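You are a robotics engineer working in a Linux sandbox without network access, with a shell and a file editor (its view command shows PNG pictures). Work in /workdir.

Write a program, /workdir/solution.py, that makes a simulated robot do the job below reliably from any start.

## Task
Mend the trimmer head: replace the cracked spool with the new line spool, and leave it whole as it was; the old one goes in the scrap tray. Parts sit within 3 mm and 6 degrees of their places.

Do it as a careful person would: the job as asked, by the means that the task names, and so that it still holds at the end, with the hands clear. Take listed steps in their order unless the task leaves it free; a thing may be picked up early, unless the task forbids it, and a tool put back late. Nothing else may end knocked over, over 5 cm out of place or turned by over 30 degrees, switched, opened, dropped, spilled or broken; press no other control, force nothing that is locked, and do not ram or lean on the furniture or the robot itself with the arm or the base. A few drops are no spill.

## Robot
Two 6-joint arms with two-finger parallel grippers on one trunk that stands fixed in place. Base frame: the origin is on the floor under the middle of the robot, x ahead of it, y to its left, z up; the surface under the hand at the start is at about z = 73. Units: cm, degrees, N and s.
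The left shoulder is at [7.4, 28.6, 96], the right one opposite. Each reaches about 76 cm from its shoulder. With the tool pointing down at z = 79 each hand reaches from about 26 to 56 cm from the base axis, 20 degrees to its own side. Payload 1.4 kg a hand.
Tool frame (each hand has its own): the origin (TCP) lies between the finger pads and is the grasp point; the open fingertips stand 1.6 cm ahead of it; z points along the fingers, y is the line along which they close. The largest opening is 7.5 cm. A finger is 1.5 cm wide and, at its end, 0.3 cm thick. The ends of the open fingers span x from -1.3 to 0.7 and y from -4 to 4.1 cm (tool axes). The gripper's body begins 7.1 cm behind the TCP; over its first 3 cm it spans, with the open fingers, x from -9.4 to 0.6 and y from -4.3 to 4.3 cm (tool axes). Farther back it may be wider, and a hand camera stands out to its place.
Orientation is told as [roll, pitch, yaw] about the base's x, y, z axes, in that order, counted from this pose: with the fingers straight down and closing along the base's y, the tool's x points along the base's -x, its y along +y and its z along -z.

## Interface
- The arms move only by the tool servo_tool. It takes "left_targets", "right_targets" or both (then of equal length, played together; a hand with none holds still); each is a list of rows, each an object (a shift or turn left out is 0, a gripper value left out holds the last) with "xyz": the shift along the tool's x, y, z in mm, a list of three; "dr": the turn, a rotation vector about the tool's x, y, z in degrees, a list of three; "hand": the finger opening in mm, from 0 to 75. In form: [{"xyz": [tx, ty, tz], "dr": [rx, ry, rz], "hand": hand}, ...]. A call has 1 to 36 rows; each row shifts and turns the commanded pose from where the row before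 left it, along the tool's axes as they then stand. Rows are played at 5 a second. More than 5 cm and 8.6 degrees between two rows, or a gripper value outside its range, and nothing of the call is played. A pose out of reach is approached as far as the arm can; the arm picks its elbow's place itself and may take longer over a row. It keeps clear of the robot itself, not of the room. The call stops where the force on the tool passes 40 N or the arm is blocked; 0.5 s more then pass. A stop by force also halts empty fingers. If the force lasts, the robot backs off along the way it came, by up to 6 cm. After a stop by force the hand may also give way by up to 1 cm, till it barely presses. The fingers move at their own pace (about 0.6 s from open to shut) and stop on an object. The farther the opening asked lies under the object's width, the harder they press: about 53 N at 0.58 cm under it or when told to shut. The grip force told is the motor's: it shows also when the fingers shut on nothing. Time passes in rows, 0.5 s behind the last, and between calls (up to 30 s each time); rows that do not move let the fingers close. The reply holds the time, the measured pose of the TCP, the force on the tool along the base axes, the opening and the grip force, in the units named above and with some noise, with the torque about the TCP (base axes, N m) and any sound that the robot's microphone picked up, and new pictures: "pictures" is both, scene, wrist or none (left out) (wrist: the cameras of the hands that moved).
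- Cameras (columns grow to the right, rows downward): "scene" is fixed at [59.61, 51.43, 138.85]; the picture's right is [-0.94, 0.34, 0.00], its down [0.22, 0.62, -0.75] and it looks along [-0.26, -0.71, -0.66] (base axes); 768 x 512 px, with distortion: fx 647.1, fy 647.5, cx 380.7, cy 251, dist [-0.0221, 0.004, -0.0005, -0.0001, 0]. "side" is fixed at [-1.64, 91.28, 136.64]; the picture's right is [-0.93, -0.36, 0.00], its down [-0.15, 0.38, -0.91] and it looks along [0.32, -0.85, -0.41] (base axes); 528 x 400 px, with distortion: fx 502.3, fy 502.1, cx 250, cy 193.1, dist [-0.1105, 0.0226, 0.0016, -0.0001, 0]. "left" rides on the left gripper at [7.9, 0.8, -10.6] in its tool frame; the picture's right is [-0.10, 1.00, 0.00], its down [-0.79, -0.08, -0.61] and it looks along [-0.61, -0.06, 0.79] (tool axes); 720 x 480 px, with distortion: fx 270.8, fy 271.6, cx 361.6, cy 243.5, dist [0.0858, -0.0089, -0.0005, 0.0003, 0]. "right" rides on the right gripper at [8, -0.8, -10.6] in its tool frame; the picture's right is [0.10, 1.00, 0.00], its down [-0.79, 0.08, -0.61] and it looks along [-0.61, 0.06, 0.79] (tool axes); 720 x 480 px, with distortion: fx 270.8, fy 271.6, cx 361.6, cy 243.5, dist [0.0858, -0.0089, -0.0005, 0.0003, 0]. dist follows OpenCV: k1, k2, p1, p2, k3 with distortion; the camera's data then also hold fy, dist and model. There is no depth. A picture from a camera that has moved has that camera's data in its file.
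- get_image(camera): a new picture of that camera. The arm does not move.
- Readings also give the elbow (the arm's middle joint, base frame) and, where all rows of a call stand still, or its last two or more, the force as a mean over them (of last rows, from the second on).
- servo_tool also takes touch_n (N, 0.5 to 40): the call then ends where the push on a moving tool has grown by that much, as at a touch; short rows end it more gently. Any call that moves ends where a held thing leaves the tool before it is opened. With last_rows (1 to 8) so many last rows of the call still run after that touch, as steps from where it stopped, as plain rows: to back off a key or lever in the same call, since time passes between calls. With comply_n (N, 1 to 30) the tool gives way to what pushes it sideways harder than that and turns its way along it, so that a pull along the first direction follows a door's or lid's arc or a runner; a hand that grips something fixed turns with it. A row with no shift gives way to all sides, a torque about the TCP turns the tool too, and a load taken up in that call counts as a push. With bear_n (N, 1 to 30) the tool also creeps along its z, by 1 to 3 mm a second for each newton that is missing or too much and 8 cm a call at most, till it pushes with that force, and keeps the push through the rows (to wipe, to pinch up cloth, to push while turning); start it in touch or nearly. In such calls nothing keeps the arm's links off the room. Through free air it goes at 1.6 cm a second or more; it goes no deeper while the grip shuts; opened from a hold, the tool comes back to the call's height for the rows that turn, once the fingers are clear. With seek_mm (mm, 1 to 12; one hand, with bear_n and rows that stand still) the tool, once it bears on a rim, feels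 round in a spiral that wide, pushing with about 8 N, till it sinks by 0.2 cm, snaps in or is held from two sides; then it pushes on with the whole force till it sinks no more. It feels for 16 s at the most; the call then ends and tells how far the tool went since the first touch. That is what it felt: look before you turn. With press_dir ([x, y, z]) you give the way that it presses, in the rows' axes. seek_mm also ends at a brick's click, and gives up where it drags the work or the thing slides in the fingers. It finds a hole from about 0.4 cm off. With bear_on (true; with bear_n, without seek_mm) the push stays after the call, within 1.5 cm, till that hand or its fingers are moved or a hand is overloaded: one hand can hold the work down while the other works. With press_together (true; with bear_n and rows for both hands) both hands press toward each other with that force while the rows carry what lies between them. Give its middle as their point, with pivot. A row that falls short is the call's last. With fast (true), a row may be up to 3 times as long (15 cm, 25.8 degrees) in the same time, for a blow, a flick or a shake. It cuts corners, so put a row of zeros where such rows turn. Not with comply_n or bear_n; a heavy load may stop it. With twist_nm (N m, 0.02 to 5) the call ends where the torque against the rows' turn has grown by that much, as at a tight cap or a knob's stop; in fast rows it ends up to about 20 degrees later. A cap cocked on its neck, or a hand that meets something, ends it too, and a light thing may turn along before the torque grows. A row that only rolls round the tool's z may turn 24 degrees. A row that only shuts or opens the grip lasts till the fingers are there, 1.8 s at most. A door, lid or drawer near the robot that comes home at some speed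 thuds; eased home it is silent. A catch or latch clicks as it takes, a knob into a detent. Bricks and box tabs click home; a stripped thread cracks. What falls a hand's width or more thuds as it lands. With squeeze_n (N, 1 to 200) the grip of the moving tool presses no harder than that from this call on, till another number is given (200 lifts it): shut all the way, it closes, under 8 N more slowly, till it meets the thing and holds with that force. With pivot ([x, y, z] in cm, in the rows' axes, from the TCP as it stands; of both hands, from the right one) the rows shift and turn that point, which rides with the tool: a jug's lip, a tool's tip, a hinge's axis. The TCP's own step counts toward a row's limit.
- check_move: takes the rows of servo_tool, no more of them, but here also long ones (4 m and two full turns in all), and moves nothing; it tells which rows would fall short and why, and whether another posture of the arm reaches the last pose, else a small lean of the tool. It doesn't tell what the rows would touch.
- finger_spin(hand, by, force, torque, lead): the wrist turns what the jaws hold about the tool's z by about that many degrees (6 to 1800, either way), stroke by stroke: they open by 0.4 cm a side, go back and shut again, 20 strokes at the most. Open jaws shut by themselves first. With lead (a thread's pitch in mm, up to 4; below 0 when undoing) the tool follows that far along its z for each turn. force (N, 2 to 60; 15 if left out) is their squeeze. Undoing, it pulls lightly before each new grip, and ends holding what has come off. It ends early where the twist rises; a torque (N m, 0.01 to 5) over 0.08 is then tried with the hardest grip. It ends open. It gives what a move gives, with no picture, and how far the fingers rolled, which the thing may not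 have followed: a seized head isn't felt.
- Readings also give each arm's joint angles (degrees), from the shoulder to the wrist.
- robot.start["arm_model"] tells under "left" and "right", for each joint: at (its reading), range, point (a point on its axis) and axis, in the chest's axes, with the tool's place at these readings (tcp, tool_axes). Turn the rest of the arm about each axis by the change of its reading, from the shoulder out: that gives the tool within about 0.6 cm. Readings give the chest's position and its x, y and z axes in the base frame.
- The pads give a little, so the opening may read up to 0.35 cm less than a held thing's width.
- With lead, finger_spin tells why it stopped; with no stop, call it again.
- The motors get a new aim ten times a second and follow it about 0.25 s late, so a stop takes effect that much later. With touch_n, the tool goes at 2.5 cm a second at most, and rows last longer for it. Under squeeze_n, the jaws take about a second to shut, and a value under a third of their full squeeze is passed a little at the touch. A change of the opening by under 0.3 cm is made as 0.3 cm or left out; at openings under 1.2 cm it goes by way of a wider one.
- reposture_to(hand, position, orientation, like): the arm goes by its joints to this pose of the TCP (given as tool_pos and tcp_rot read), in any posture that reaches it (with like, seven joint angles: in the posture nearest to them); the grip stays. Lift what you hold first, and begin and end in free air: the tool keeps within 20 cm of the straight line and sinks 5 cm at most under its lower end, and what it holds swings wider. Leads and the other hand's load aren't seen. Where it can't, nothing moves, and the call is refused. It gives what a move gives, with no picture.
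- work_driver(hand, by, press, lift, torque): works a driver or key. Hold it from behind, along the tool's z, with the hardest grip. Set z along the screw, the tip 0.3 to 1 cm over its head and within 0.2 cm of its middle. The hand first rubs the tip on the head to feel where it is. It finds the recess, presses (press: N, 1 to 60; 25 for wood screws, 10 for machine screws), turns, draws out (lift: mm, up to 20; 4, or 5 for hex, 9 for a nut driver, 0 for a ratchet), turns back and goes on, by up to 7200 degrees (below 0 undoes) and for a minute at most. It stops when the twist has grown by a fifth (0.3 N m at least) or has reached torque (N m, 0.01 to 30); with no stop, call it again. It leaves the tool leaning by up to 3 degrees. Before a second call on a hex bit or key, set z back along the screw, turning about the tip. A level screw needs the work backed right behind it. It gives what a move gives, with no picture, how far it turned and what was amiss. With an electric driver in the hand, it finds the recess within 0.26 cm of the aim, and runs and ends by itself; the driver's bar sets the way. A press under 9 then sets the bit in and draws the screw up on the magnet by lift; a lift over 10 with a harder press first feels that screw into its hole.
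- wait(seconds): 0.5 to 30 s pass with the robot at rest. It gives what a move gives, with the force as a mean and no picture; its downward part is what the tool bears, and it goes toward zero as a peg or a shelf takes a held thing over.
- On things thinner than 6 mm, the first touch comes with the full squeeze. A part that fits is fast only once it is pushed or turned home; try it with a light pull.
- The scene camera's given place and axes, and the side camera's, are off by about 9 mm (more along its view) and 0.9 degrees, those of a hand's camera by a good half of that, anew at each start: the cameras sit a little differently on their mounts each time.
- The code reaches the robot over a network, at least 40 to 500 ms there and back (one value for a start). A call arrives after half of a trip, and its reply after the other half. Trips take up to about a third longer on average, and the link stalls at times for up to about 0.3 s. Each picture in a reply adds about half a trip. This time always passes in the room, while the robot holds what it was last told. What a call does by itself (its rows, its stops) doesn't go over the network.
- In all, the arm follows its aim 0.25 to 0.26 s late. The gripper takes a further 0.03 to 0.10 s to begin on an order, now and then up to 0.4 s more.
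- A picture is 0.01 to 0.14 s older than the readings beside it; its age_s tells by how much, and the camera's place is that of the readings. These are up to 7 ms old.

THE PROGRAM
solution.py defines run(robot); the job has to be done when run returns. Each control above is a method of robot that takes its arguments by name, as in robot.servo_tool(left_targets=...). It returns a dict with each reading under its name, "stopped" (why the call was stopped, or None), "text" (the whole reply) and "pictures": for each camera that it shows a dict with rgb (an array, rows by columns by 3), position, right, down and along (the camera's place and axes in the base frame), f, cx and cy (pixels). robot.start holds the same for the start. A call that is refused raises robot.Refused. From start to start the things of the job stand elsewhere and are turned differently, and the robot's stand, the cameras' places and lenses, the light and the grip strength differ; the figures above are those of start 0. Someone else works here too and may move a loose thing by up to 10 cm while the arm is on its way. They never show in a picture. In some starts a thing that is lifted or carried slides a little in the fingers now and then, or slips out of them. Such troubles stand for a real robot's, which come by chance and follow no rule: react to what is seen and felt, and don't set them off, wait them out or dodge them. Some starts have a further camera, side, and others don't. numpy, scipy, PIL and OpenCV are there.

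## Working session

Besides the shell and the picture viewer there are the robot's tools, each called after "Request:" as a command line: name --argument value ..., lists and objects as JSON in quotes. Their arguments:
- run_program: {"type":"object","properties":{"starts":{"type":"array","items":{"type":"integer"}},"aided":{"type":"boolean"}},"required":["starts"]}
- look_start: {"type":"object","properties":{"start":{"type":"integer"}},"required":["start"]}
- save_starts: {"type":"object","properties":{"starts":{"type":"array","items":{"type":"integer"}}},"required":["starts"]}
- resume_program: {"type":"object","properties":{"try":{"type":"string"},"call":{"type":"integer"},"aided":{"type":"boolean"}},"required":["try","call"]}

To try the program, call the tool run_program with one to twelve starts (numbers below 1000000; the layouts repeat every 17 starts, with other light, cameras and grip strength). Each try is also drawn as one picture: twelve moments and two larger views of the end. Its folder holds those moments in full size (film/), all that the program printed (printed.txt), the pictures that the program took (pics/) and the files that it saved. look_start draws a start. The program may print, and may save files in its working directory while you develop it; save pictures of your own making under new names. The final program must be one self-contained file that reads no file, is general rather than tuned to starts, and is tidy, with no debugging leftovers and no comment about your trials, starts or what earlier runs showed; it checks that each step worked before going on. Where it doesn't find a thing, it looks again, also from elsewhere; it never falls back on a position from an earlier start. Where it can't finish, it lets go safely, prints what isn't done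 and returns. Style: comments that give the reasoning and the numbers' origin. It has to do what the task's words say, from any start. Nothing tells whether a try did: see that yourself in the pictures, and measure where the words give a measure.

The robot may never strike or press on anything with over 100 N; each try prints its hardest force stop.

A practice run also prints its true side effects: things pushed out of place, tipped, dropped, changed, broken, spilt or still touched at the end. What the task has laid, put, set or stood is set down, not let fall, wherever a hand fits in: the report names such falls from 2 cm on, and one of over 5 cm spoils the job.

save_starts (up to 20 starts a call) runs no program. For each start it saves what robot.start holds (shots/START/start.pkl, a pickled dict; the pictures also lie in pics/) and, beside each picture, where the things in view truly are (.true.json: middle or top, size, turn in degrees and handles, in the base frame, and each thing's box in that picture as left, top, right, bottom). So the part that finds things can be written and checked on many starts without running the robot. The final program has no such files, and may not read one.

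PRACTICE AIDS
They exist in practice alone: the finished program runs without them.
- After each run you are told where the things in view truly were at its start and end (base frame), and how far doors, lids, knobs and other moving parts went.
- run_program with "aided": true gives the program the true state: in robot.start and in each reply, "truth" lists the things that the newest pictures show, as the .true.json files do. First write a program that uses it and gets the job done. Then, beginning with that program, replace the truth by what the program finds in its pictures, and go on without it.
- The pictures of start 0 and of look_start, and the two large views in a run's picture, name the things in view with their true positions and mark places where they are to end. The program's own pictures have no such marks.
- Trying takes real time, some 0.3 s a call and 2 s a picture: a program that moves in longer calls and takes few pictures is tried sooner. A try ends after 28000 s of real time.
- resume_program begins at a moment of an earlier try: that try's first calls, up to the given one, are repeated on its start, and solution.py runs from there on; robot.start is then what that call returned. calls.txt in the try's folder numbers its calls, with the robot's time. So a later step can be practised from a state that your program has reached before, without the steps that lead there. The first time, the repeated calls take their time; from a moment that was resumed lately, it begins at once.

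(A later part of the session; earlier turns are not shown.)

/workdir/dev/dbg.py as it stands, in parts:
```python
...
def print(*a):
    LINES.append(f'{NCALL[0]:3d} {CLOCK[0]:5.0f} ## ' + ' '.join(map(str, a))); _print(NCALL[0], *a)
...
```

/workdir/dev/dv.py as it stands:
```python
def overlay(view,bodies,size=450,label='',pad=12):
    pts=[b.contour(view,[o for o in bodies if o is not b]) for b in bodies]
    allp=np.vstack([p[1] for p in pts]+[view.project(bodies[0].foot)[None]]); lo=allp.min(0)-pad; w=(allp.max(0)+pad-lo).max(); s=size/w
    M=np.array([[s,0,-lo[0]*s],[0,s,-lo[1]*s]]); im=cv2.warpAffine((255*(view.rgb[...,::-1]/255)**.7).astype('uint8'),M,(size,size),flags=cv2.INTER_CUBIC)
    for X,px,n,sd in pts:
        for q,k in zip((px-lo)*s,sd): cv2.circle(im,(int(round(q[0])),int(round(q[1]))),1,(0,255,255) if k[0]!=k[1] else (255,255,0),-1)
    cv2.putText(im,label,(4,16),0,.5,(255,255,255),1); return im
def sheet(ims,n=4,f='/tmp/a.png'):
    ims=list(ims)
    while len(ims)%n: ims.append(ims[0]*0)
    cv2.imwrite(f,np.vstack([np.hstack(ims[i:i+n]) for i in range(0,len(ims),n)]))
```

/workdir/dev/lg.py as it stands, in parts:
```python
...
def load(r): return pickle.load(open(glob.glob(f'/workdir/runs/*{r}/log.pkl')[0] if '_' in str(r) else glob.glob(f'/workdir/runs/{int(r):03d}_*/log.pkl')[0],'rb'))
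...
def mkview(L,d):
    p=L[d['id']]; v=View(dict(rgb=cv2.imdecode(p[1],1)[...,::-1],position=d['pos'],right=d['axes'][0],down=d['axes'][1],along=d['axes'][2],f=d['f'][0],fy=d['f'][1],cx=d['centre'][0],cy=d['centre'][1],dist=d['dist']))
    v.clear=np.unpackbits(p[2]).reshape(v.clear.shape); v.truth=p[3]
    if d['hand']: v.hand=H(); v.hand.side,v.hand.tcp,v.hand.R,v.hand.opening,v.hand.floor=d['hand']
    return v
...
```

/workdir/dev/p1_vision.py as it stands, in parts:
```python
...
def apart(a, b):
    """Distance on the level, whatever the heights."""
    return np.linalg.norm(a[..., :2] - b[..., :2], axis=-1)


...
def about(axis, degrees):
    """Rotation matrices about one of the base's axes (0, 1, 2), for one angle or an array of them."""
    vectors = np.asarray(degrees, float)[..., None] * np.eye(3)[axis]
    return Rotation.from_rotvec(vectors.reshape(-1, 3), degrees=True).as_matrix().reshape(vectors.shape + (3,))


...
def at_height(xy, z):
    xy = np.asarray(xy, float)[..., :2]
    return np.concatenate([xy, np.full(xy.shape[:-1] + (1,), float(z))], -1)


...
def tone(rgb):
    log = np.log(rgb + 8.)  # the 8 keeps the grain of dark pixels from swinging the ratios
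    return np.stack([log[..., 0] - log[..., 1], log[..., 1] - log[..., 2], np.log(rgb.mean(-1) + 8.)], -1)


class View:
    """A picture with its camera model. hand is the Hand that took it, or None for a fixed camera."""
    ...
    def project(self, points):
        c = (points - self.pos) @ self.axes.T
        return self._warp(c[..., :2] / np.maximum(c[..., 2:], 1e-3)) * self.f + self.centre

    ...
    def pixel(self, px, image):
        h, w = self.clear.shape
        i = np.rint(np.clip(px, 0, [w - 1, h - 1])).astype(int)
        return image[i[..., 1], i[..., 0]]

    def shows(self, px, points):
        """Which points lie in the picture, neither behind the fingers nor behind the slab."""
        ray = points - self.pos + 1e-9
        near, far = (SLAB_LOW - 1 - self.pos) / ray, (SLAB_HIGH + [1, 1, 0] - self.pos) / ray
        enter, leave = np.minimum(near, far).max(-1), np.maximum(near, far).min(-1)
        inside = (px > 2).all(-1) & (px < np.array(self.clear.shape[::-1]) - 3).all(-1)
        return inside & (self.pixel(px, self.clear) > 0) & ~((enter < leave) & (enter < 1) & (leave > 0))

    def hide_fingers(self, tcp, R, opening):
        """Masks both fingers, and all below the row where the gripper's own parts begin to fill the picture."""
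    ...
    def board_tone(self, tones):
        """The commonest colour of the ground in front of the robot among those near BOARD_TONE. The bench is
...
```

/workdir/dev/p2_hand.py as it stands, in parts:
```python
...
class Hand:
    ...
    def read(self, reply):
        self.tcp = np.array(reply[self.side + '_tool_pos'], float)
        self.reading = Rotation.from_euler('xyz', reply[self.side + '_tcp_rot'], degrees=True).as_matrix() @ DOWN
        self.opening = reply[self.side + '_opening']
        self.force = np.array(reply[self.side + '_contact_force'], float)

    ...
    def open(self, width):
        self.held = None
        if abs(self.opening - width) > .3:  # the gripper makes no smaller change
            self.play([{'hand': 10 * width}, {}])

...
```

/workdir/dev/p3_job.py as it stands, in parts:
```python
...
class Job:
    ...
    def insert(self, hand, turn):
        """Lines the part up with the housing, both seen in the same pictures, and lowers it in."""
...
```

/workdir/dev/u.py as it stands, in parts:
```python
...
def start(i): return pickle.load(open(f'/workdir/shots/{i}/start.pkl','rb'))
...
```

```bash
cd /workdir/dev; python lg.py 021_start114 c 6 10 14; cp /tmp/a.png /tmp/b.png; python lg.py 021_start113 c 90 94 96
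```

```text
(no output)
```

View /tmp/b.png

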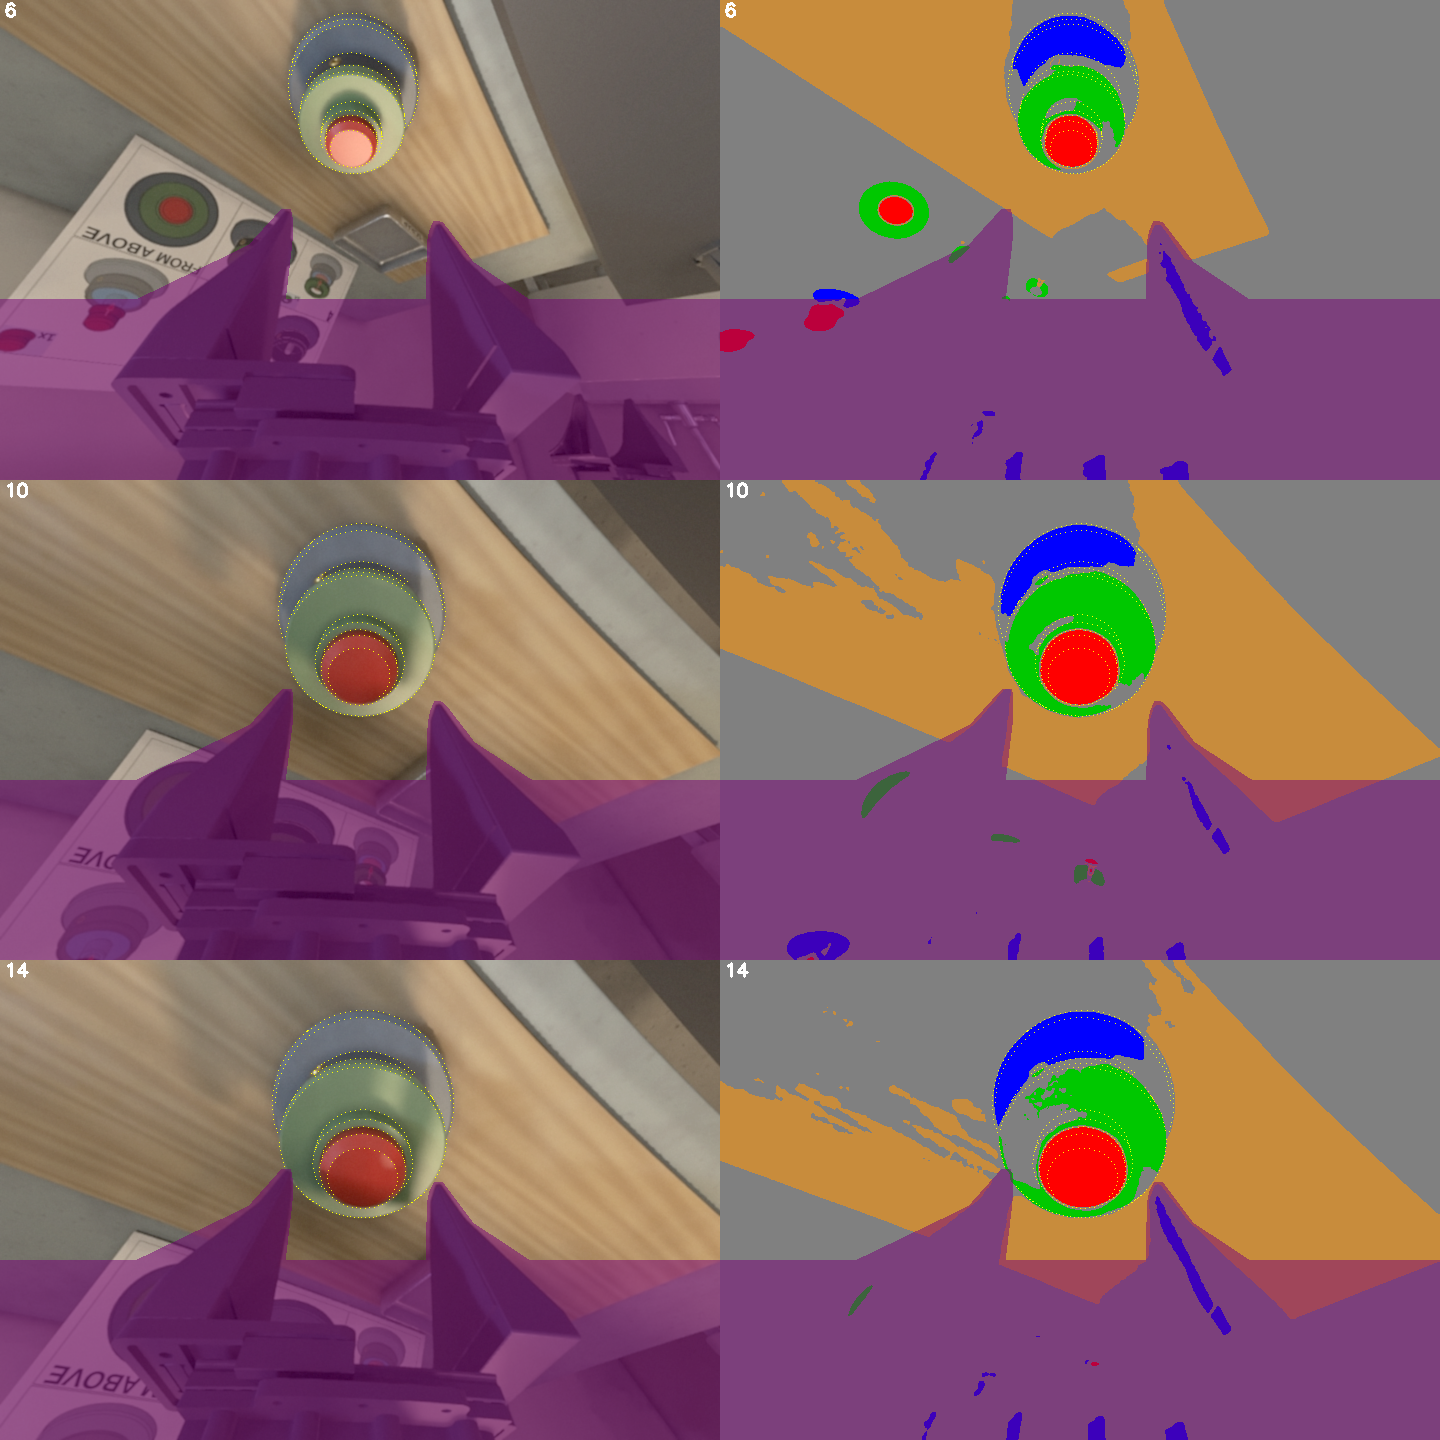

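View /tmp/a.png

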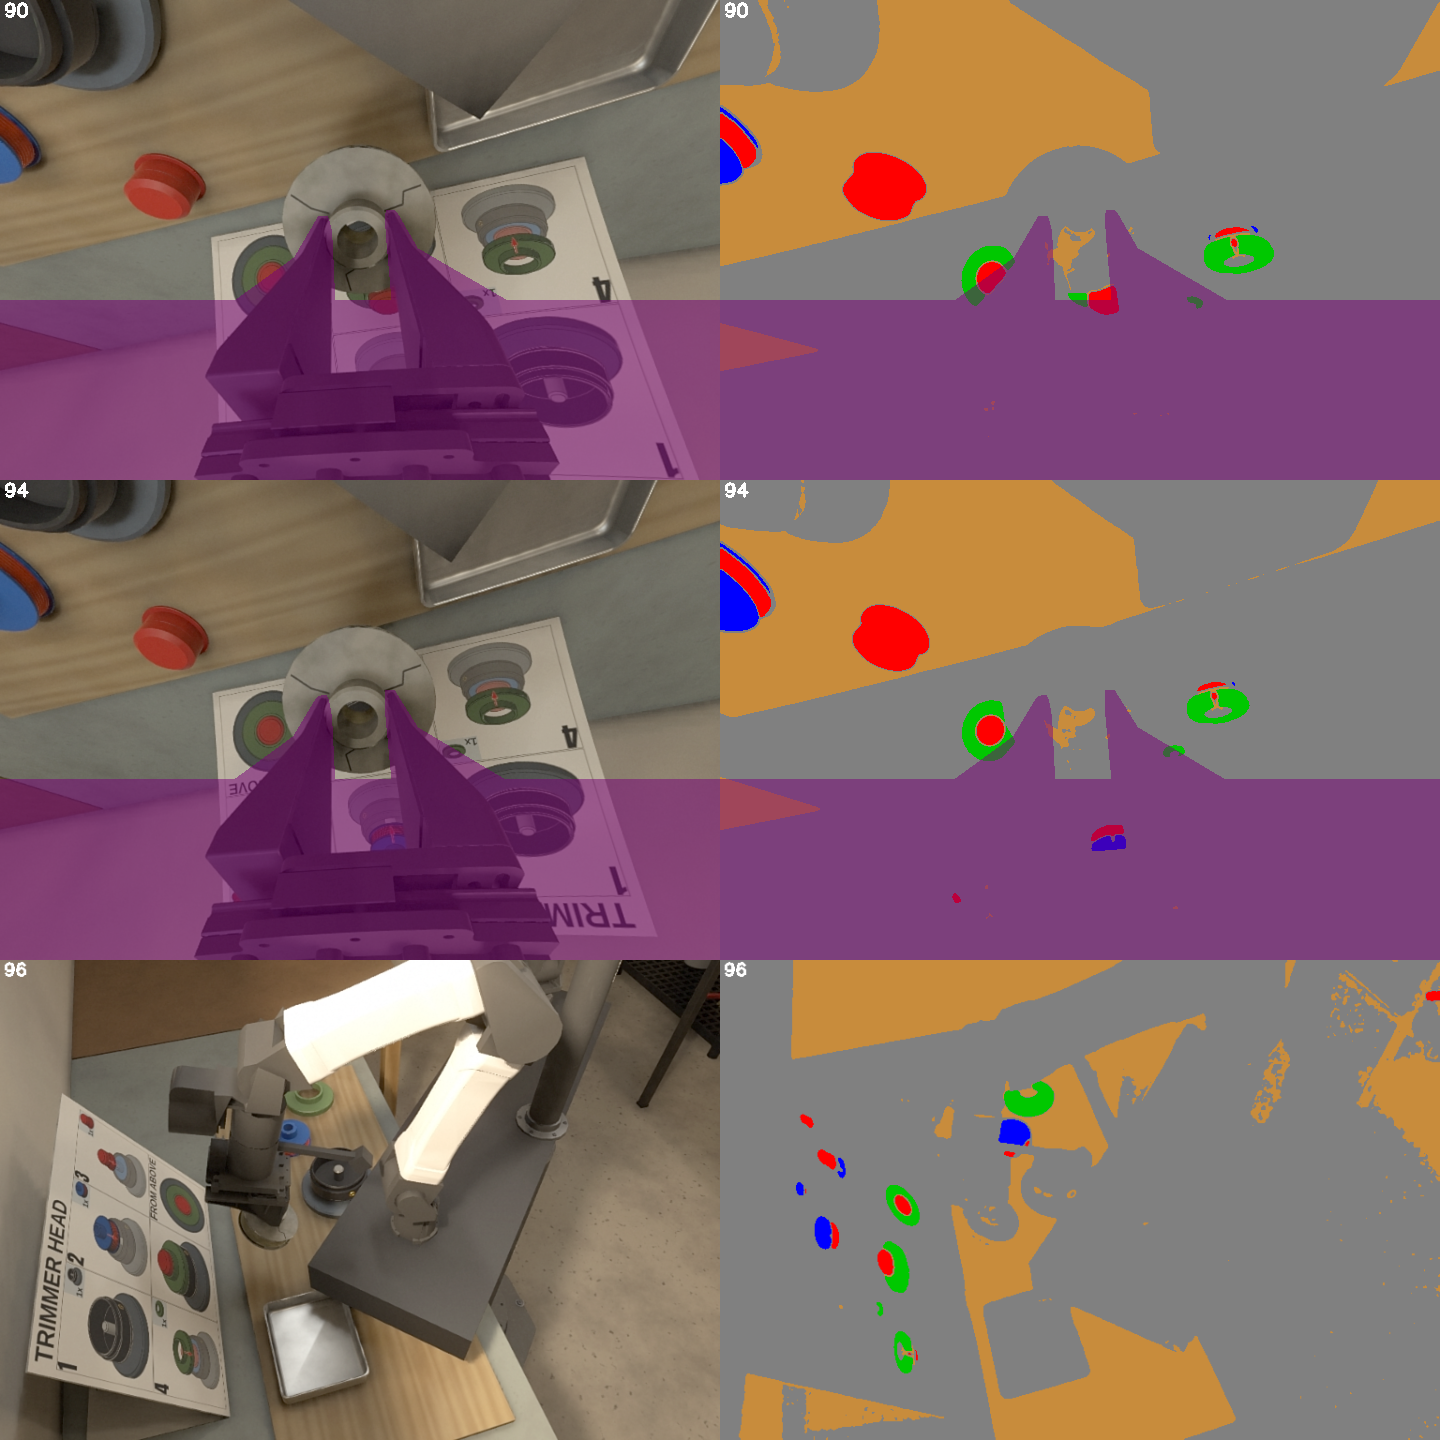

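Request:
save_starts --starts '[113,114,200,201,202,203,204,205,206,207,208,209,210,211,212,213,214,215,216,217]'

```text
shots/113: start.pkl, pics/000_scene.true.json, pics/000_right.true.json, pics/000_left.true.json, pics/000_side.true.json
shots/114: start.pkl, pics/000_scene.true.json, pics/000_right.true.json, pics/000_left.true.json, pics/000_side.true.json
shots/200: start.pkl, pics/000_scene.true.json, pics/000_right.true.json, pics/000_left.true.json, pics/000_side.true.json
shots/201: start.pkl, pics/000_scene.true.json, pics/000_right.true.json, pics/000_left.true.json, pics/000_side.true.json
shots/202: start.pkl, pics/000_scene.true.json, pics/000_right.true.json, pics/000_left.true.json, pics/000_side.true.json
shots/203: start.pkl, pics/000_scene.true.json, pics/000_right.true.json, pics/000_left.true.json, pics/000_side.true.json
shots/204: start.pkl, pics/000_scene.true.json, pics/000_right.true.json, pics/000_left.true.json, pics/000_side.true.json
shots/205: start.pkl, pics/000_scene.true.json, pics/000_right.true.json, pics/000_left.true.json, pics/000_side.true.json
shots/206: start.pkl, pics/000_scene.true.json, pics/000_right.true.json, pics/000_left.true.json, pics/000_side.true.json
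shots/207: start.pkl, pics/000_scene.true.json, pics/000_right.true.json, pics/000_left.true.json, pics/000_side.true.json
shots/208: start.pkl, pics/000_scene.true.json, pics/000_right.true.json, pics/000_left.true.json, pics/000_side.true.json
shots/209: start.pkl, pics/000_scene.true.json, pics/000_right.true.json, pics/000_left.true.json, pics/000_side.true.json
shots/210: start.pkl, pics/000_scene.true.json, pics/000_right.true.json, pics/000_left.true.json, pics/000_side.true.json
shots/211: start.pkl, pics/000_scene.true.json, pics/000_right.true.json, pics/000_left.true.json, pics/000_side.true.json
shots/212: start.pkl, pics/000_scene.true.json, pics/000_right.true.json, pics/000_left.true.json, pics/000_side.true.json
shots/213: start.pkl, pics/000_scene.true.json, pics/000_right.true.json, pics/000_left.true.json, pics/000_side.true.json
shots/214: start.pkl, pics/000_scene.true.json, pics/000_right.true.json, pics/000_left.true.json, pics/000_side.true.json
shots/215: start.pkl, pics/000_scene.true.json, pics/000_right.true.json, pics/000_left.true.json, pics/000_side.true.json
shots/216: start.pkl, pics/000_scene.true.json, pics/000_right.true.json, pics/000_left.true.json, pics/000_side.true.json
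shots/217: start.pkl, pics/000_scene.true.json, pics/000_right.true.json, pics/000_left.true.json, pics/000_side.true.json
```

Request:
save_starts --starts '[218,219,220,221,222,223,224,225,226,227,228,229,230,231,232,233,234,235,236,237]'

```text
shots/218: start.pkl, pics/000_scene.true.json, pics/000_right.true.json, pics/000_left.true.json, pics/000_side.true.json
shots/219: start.pkl, pics/000_scene.true.json, pics/000_right.true.json, pics/000_left.true.json, pics/000_side.true.json
shots/220: start.pkl, pics/000_scene.true.json, pics/000_right.true.json, pics/000_left.true.json, pics/000_side.true.json
shots/221: start.pkl, pics/000_scene.true.json, pics/000_right.true.json, pics/000_left.true.json, pics/000_side.true.json
shots/222: start.pkl, pics/000_scene.true.json, pics/000_right.true.json, pics/000_left.true.json, pics/000_side.true.json
shots/223: start.pkl, pics/000_scene.true.json, pics/000_right.true.json, pics/000_left.true.json, pics/000_side.true.json
shots/224: start.pkl, pics/000_scene.true.json, pics/000_right.true.json, pics/000_left.true.json, pics/000_side.true.json
shots/225: start.pkl, pics/000_scene.true.json, pics/000_right.true.json, pics/000_left.true.json, pics/000_side.true.json
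shots/226: start.pkl, pics/000_scene.true.json, pics/000_right.true.json, pics/000_left.true.json, pics/000_side.true.json
shots/227: start.pkl, pics/000_scene.true.json, pics/000_right.true.json, pics/000_left.true.json, pics/000_side.true.json
shots/228: start.pkl, pics/000_scene.true.json, pics/000_right.true.json, pics/000_left.true.json, pics/000_side.true.json
shots/229: start.pkl, pics/000_scene.true.json, pics/000_right.true.json, pics/000_left.true.json, pics/000_side.true.json
shots/230: start.pkl, pics/000_scene.true.json, pics/000_right.true.json, pics/000_left.true.json, pics/000_side.true.json
shots/231: start.pkl, pics/000_scene.true.json, pics/000_right.true.json, pics/000_left.true.json, pics/000_side.true.json
shots/232: start.pkl, pics/000_scene.true.json, pics/000_right.true.json, pics/000_left.true.json, pics/000_side.true.json
shots/233: start.pkl, pics/000_scene.true.json, pics/000_right.true.json, pics/000_left.true.json, pics/000_side.true.json
shots/234: start.pkl, pics/000_scene.true.json, pics/000_right.true.json, pics/000_left.true.json, pics/000_side.true.json
shots/235: start.pkl, pics/000_scene.true.json, pics/000_right.true.json, pics/000_left.true.json, pics/000_side.true.json
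shots/236: start.pkl, pics/000_scene.true.json, pics/000_right.true.json, pics/000_left.true.json, pics/000_side.true.json
shots/237: start.pkl, pics/000_scene.true.json, pics/000_right.true.json, pics/000_left.true.json, pics/000_side.true.json
```

Request:
save_starts --starts '[238,239,240,241,242,243,244,245,246,247,248,249,250,251,252,253,254,255,256,257]'

```text
shots/238: start.pkl, pics/000_scene.true.json, pics/000_right.true.json, pics/000_left.true.json, pics/000_side.true.json
shots/239: start.pkl, pics/000_scene.true.json, pics/000_right.true.json, pics/000_left.true.json, pics/000_side.true.json
shots/240: start.pkl, pics/000_scene.true.json, pics/000_right.true.json, pics/000_left.true.json, pics/000_side.true.json
shots/241: start.pkl, pics/000_scene.true.json, pics/000_right.true.json, pics/000_left.true.json, pics/000_side.true.json
shots/242: start.pkl, pics/000_scene.true.json, pics/000_right.true.json, pics/000_left.true.json, pics/000_side.true.json
shots/243: start.pkl, pics/000_scene.true.json, pics/000_right.true.json, pics/000_left.true.json, pics/000_side.true.json
shots/244: start.pkl, pics/000_scene.true.json, pics/000_right.true.json, pics/000_left.true.json, pics/000_side.true.json
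shots/245: start.pkl, pics/000_scene.true.json, pics/000_right.true.json, pics/000_left.true.json, pics/000_side.true.json
shots/246: start.pkl, pics/000_scene.true.json, pics/000_right.true.json, pics/000_left.true.json, pics/000_side.true.json
shots/247: start.pkl, pics/000_scene.true.json, pics/000_right.true.json, pics/000_left.true.json, pics/000_side.true.json
shots/248: start.pkl, pics/000_scene.true.json, pics/000_right.true.json, pics/000_left.true.json, pics/000_side.true.json
shots/249: start.pkl, pics/000_scene.true.json, pics/000_right.true.json, pics/000_left.true.json, pics/000_side.true.json
shots/250: start.pkl, pics/000_scene.true.json, pics/000_right.true.json, pics/000_left.true.json, pics/000_side.true.json
shots/251: start.pkl, pics/000_scene.true.json, pics/000_right.true.json, pics/000_left.true.json, pics/000_side.true.json
shots/252: start.pkl, pics/000_scene.true.json, pics/000_right.true.json, pics/000_left.true.json, pics/000_side.true.json
shots/253: start.pkl, pics/000_scene.true.json, pics/000_right.true.json, pics/000_left.true.json, pics/000_side.true.json
shots/254: start.pkl, pics/000_scene.true.json, pics/000_right.true.json, pics/000_left.true.json, pics/000_side.true.json
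shots/255: start.pkl, pics/000_scene.true.json, pics/000_right.true.json, pics/000_left.true.json, pics/000_side.true.json
shots/256: start.pkl, pics/000_scene.true.json, pics/000_right.true.json, pics/000_left.true.json, pics/000_side.true.json
shots/257: start.pkl, pics/000_scene.true.json, pics/000_right.true.json, pics/000_left.true.json, pics/000_side.true.json
```

```bash
cd /workdir/dev; ls ../shots/0 ../shots/0/pics; python - <<'EOF'
import json,glob
for s in (0,1,2,11,15):
    for f in glob.glob(f'/workdir/shots/{s}/pics/*scene*.true.json'):
        j=json.load(open(f)); j=j if isinstance(j,list) else j.get('things')
        print(s,[ {k:v for k,v in t.items() if k not in('box',)} for t in j if 'board' in t['name']])
EOF
```

```text
../shots/0:
pics
start.pkl

../shots/0/pics:
000_left.json
000_left.png
000_left.true.json
000_right.json
000_right.png
000_right.true.json
000_scene.json
000_scene.png
000_scene.true.json
000_side.json
000_side.png
000_side.true.json
0 [{'name': 'trimmer head board', 'centre': [41.5, -13.6, 73.6], 'size': [80.0, 32.0, 1.2], 'yaw': -89.0, 'tilt': 0, 'foot_top_z': [73.0, 74.2]}]
1 [{'name': 'trimmer head board', 'centre': [44.8, 5.1, 73.6], 'size': [80.0, 32.0, 1.2], 'yaw': -92.0, 'tilt': 0, 'foot_top_z': [73.0, 74.2]}]
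2 [{'name': 'trimmer head board', 'centre': [39.5, -7.6, 73.6], 'size': [80.0, 32.0, 1.2], 'yaw': -90.0, 'tilt': 0, 'foot_top_z': [73.0, 74.2]}]
11 [{'name': 'trimmer head board', 'centre': [22.2, 28.1, 73.6], 'size': [80.0, 32.0, 1.2], 'yaw': -46.0, 'tilt': 0, 'foot_top_z': [73.0, 74.2]}]
15 [{'name': 'trimmer head board', 'centre': [50.7, 3.2, 73.6], 'size': [80.0, 32.0, 1.2], 'yaw': -88.0, 'tilt': 0, 'foot_top_z': [73.0, 74.2]}]
```

```bash
cd /workdir/dev; cat > t12.py <<'EOF'
import pickle,glob,sys,json,numpy as np,cv2
exec(open('p1_vision.py').read())
rows=[]
for d in sorted(glob.glob('/workdir/shots/*'),key=lambda d:int(d.split('/')[-1])):
    st=pickle.load(open(d+'/start.pkl','rb')); T={}
    for f in glob.glob(d+'/pics/*.true.json'):
        j=json.load(open(f))
        for t in (j if isinstance(j,list) else j.get('things',[])):
            if 'centre' in t: T[t['name']]=t
    b=T.get('trimmer head board')
    if not b: continue
    g=np.stack(np.meshgrid(np.arange(-34,34,.5),np.arange(-10,10,.5),[0]),-1).reshape(-1,3)@about(2,b['yaw']).T+at_height(b['centre'],74.2)
    for n,r in (('trimmer head',14),('new line spool',10),('scrap tray',15)): g=g[apart(g,np.array(T[n]['centre']))>r]
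    out=[]
    for side in ('left','right'):
        v=View(st['pictures'][side]); R=Rotation.from_euler('xyz',st[side+'_tcp_rot'],degrees=True).as_matrix()@np.diag([-1,1,-1.])
        v.hide_fingers(np.array(st[side+'_tool_pos']),R,7.5); v.clear=cv2.erode(v.clear,np.ones((31,31),np.uint8))
        tn=tone(cv2.GaussianBlur(v.rgb,(0,0),2)); px=v.project(g); ok=v.shows(px,g)&(np.linalg.norm(g-v.pos,axis=1)<50)
        if ok.sum()<200: continue
        t=v.pixel(px[ok],tn); bt=v.board_tone(tone(cv2.GaussianBlur(v.rgb,(0,0),1.2))); w=(t[:,:2]-bt).sum(1)
        out.append((np.percentile(w,3),np.percentile(w,97),np.ptp(np.percentile(t[:,2],[3,97])),np.median(t[:,2]),*bt))
    if out: rows.append((int(d.split('/')[-1]),*min(out)))
a=np.array(rows); np.set_printoptions(precision=2,suppress=True,linewidth=150)
print(len(a)); print(np.percentile(a[:,1:],[0,5,25,50,75,95,100],axis=0)); print(a[np.argsort(a[:,1]-a[:,2])][:14]); print(a[a[:,0]==114])
EOF
python t12.py; python - <<'EOF'
import sys; sys.path.insert(0,'/workdir/dev')
from lg import *
L=load('021_start114')
for i in (6,10,14):
    v=mkview(L,L[i][1]); tn=tone(cv2.GaussianBlur(v.rgb,(0,0),3)); bt=v.board_tone(tn); print(i,bt)
    pts={6:{'lit':(200,50),'shade':(300,20),'bench':(50,130),'base':(350,35),'cover':(310,120)},10:{'lit':(550,200),'shade':(240,20),'shade2':(100,40),'bench':(40,220),'base':(360,65),'cover':(360,110)},14:{'lit':(550,200),'shade':(220,60),'shade2':(100,40),'bench':(40,240),'base':(360,75),'cover':(320,150)}}[i]
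    for k,(x,y) in pts.items():
        t=tn[y,x]; u,w=t[:2]-bt; print('  ',k,'warm %.2f red %.2f B %.2f'%(u+w,u-.6*w,t[2]))
EOF
```

```text
117
[[-0.28 -0.01  0.12  4.11  0.11  0.28]
 [-0.19  0.04  0.22  4.45  0.17  0.3 ]
 [-0.09  0.05  0.43  4.61  0.21  0.34]
 [-0.06  0.06  0.54  4.71  0.23  0.37]
 [-0.05  0.08  0.67  4.82  0.25  0.39]
 [-0.03  0.11  0.8   4.94  0.28  0.42]
 [-0.02  0.15  1.03  5.23  0.3   0.44]]
[[114.    -0.28   0.09   0.81   4.43   0.26   0.42]
 [237.    -0.24   0.09   0.91   4.71   0.23   0.43]
 [235.    -0.27   0.06   0.29   4.69   0.23   0.34]
 [220.    -0.22   0.08   0.8    4.73   0.25   0.36]
 [ 14.    -0.19   0.11   0.49   4.65   0.16   0.34]
 [ 28.    -0.23   0.04   0.43   4.56   0.23   0.34]
 [244.    -0.22   0.04   0.65   5.     0.2    0.35]
 [  2.    -0.11   0.15   0.63   4.44   0.3    0.4 ]
 [229.    -0.14   0.1    0.52   4.82   0.23   0.34]
 [ 25.    -0.14   0.1    0.44   4.63   0.24   0.36]
 [252.    -0.16   0.06   0.29   5.23   0.21   0.31]
 [250.    -0.1    0.11   0.68   4.72   0.24   0.38]
 [ 12.    -0.1    0.11   0.72   4.71   0.22   0.37]
 [ 17.    -0.13   0.08   1.03   4.59   0.23   0.39]]
[[114.    -0.28   0.09   0.81   4.43   0.26   0.42]]
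6 [0.24 0.38]
   lit warm -0.08 red -0.00 B 4.59
   shade warm -0.31 red -0.01 B 4.55
   bench warm -0.50 red -0.06 B 4.46
   base warm -0.85 red -0.03 B 4.42
   cover warm -0.30 red -0.26 B 4.85
10 [0.25 0.38]
   lit warm 0.06 red 0.01 B 4.82
   shade warm -0.33 red -0.02 B 4.61
   shade2 warm -0.17 red 0.00 B 4.77
   bench warm -0.50 red -0.06 B 4.46
   base warm -0.80 red -0.01 B 4.44
   cover warm -0.49 red -0.38 B 4.47
14 [0.26 0.41]
   lit warm -0.03 red 0.00 B 4.91
   shade warm -0.33 red -0.01 B 4.59
   shade2 warm -0.18 red 0.02 B 4.73
   bench warm -0.54 red -0.06 B 4.51
   base warm -0.83 red -0.01 B 4.52
   cover warm -0.55 red -0.42 B 4.46
```

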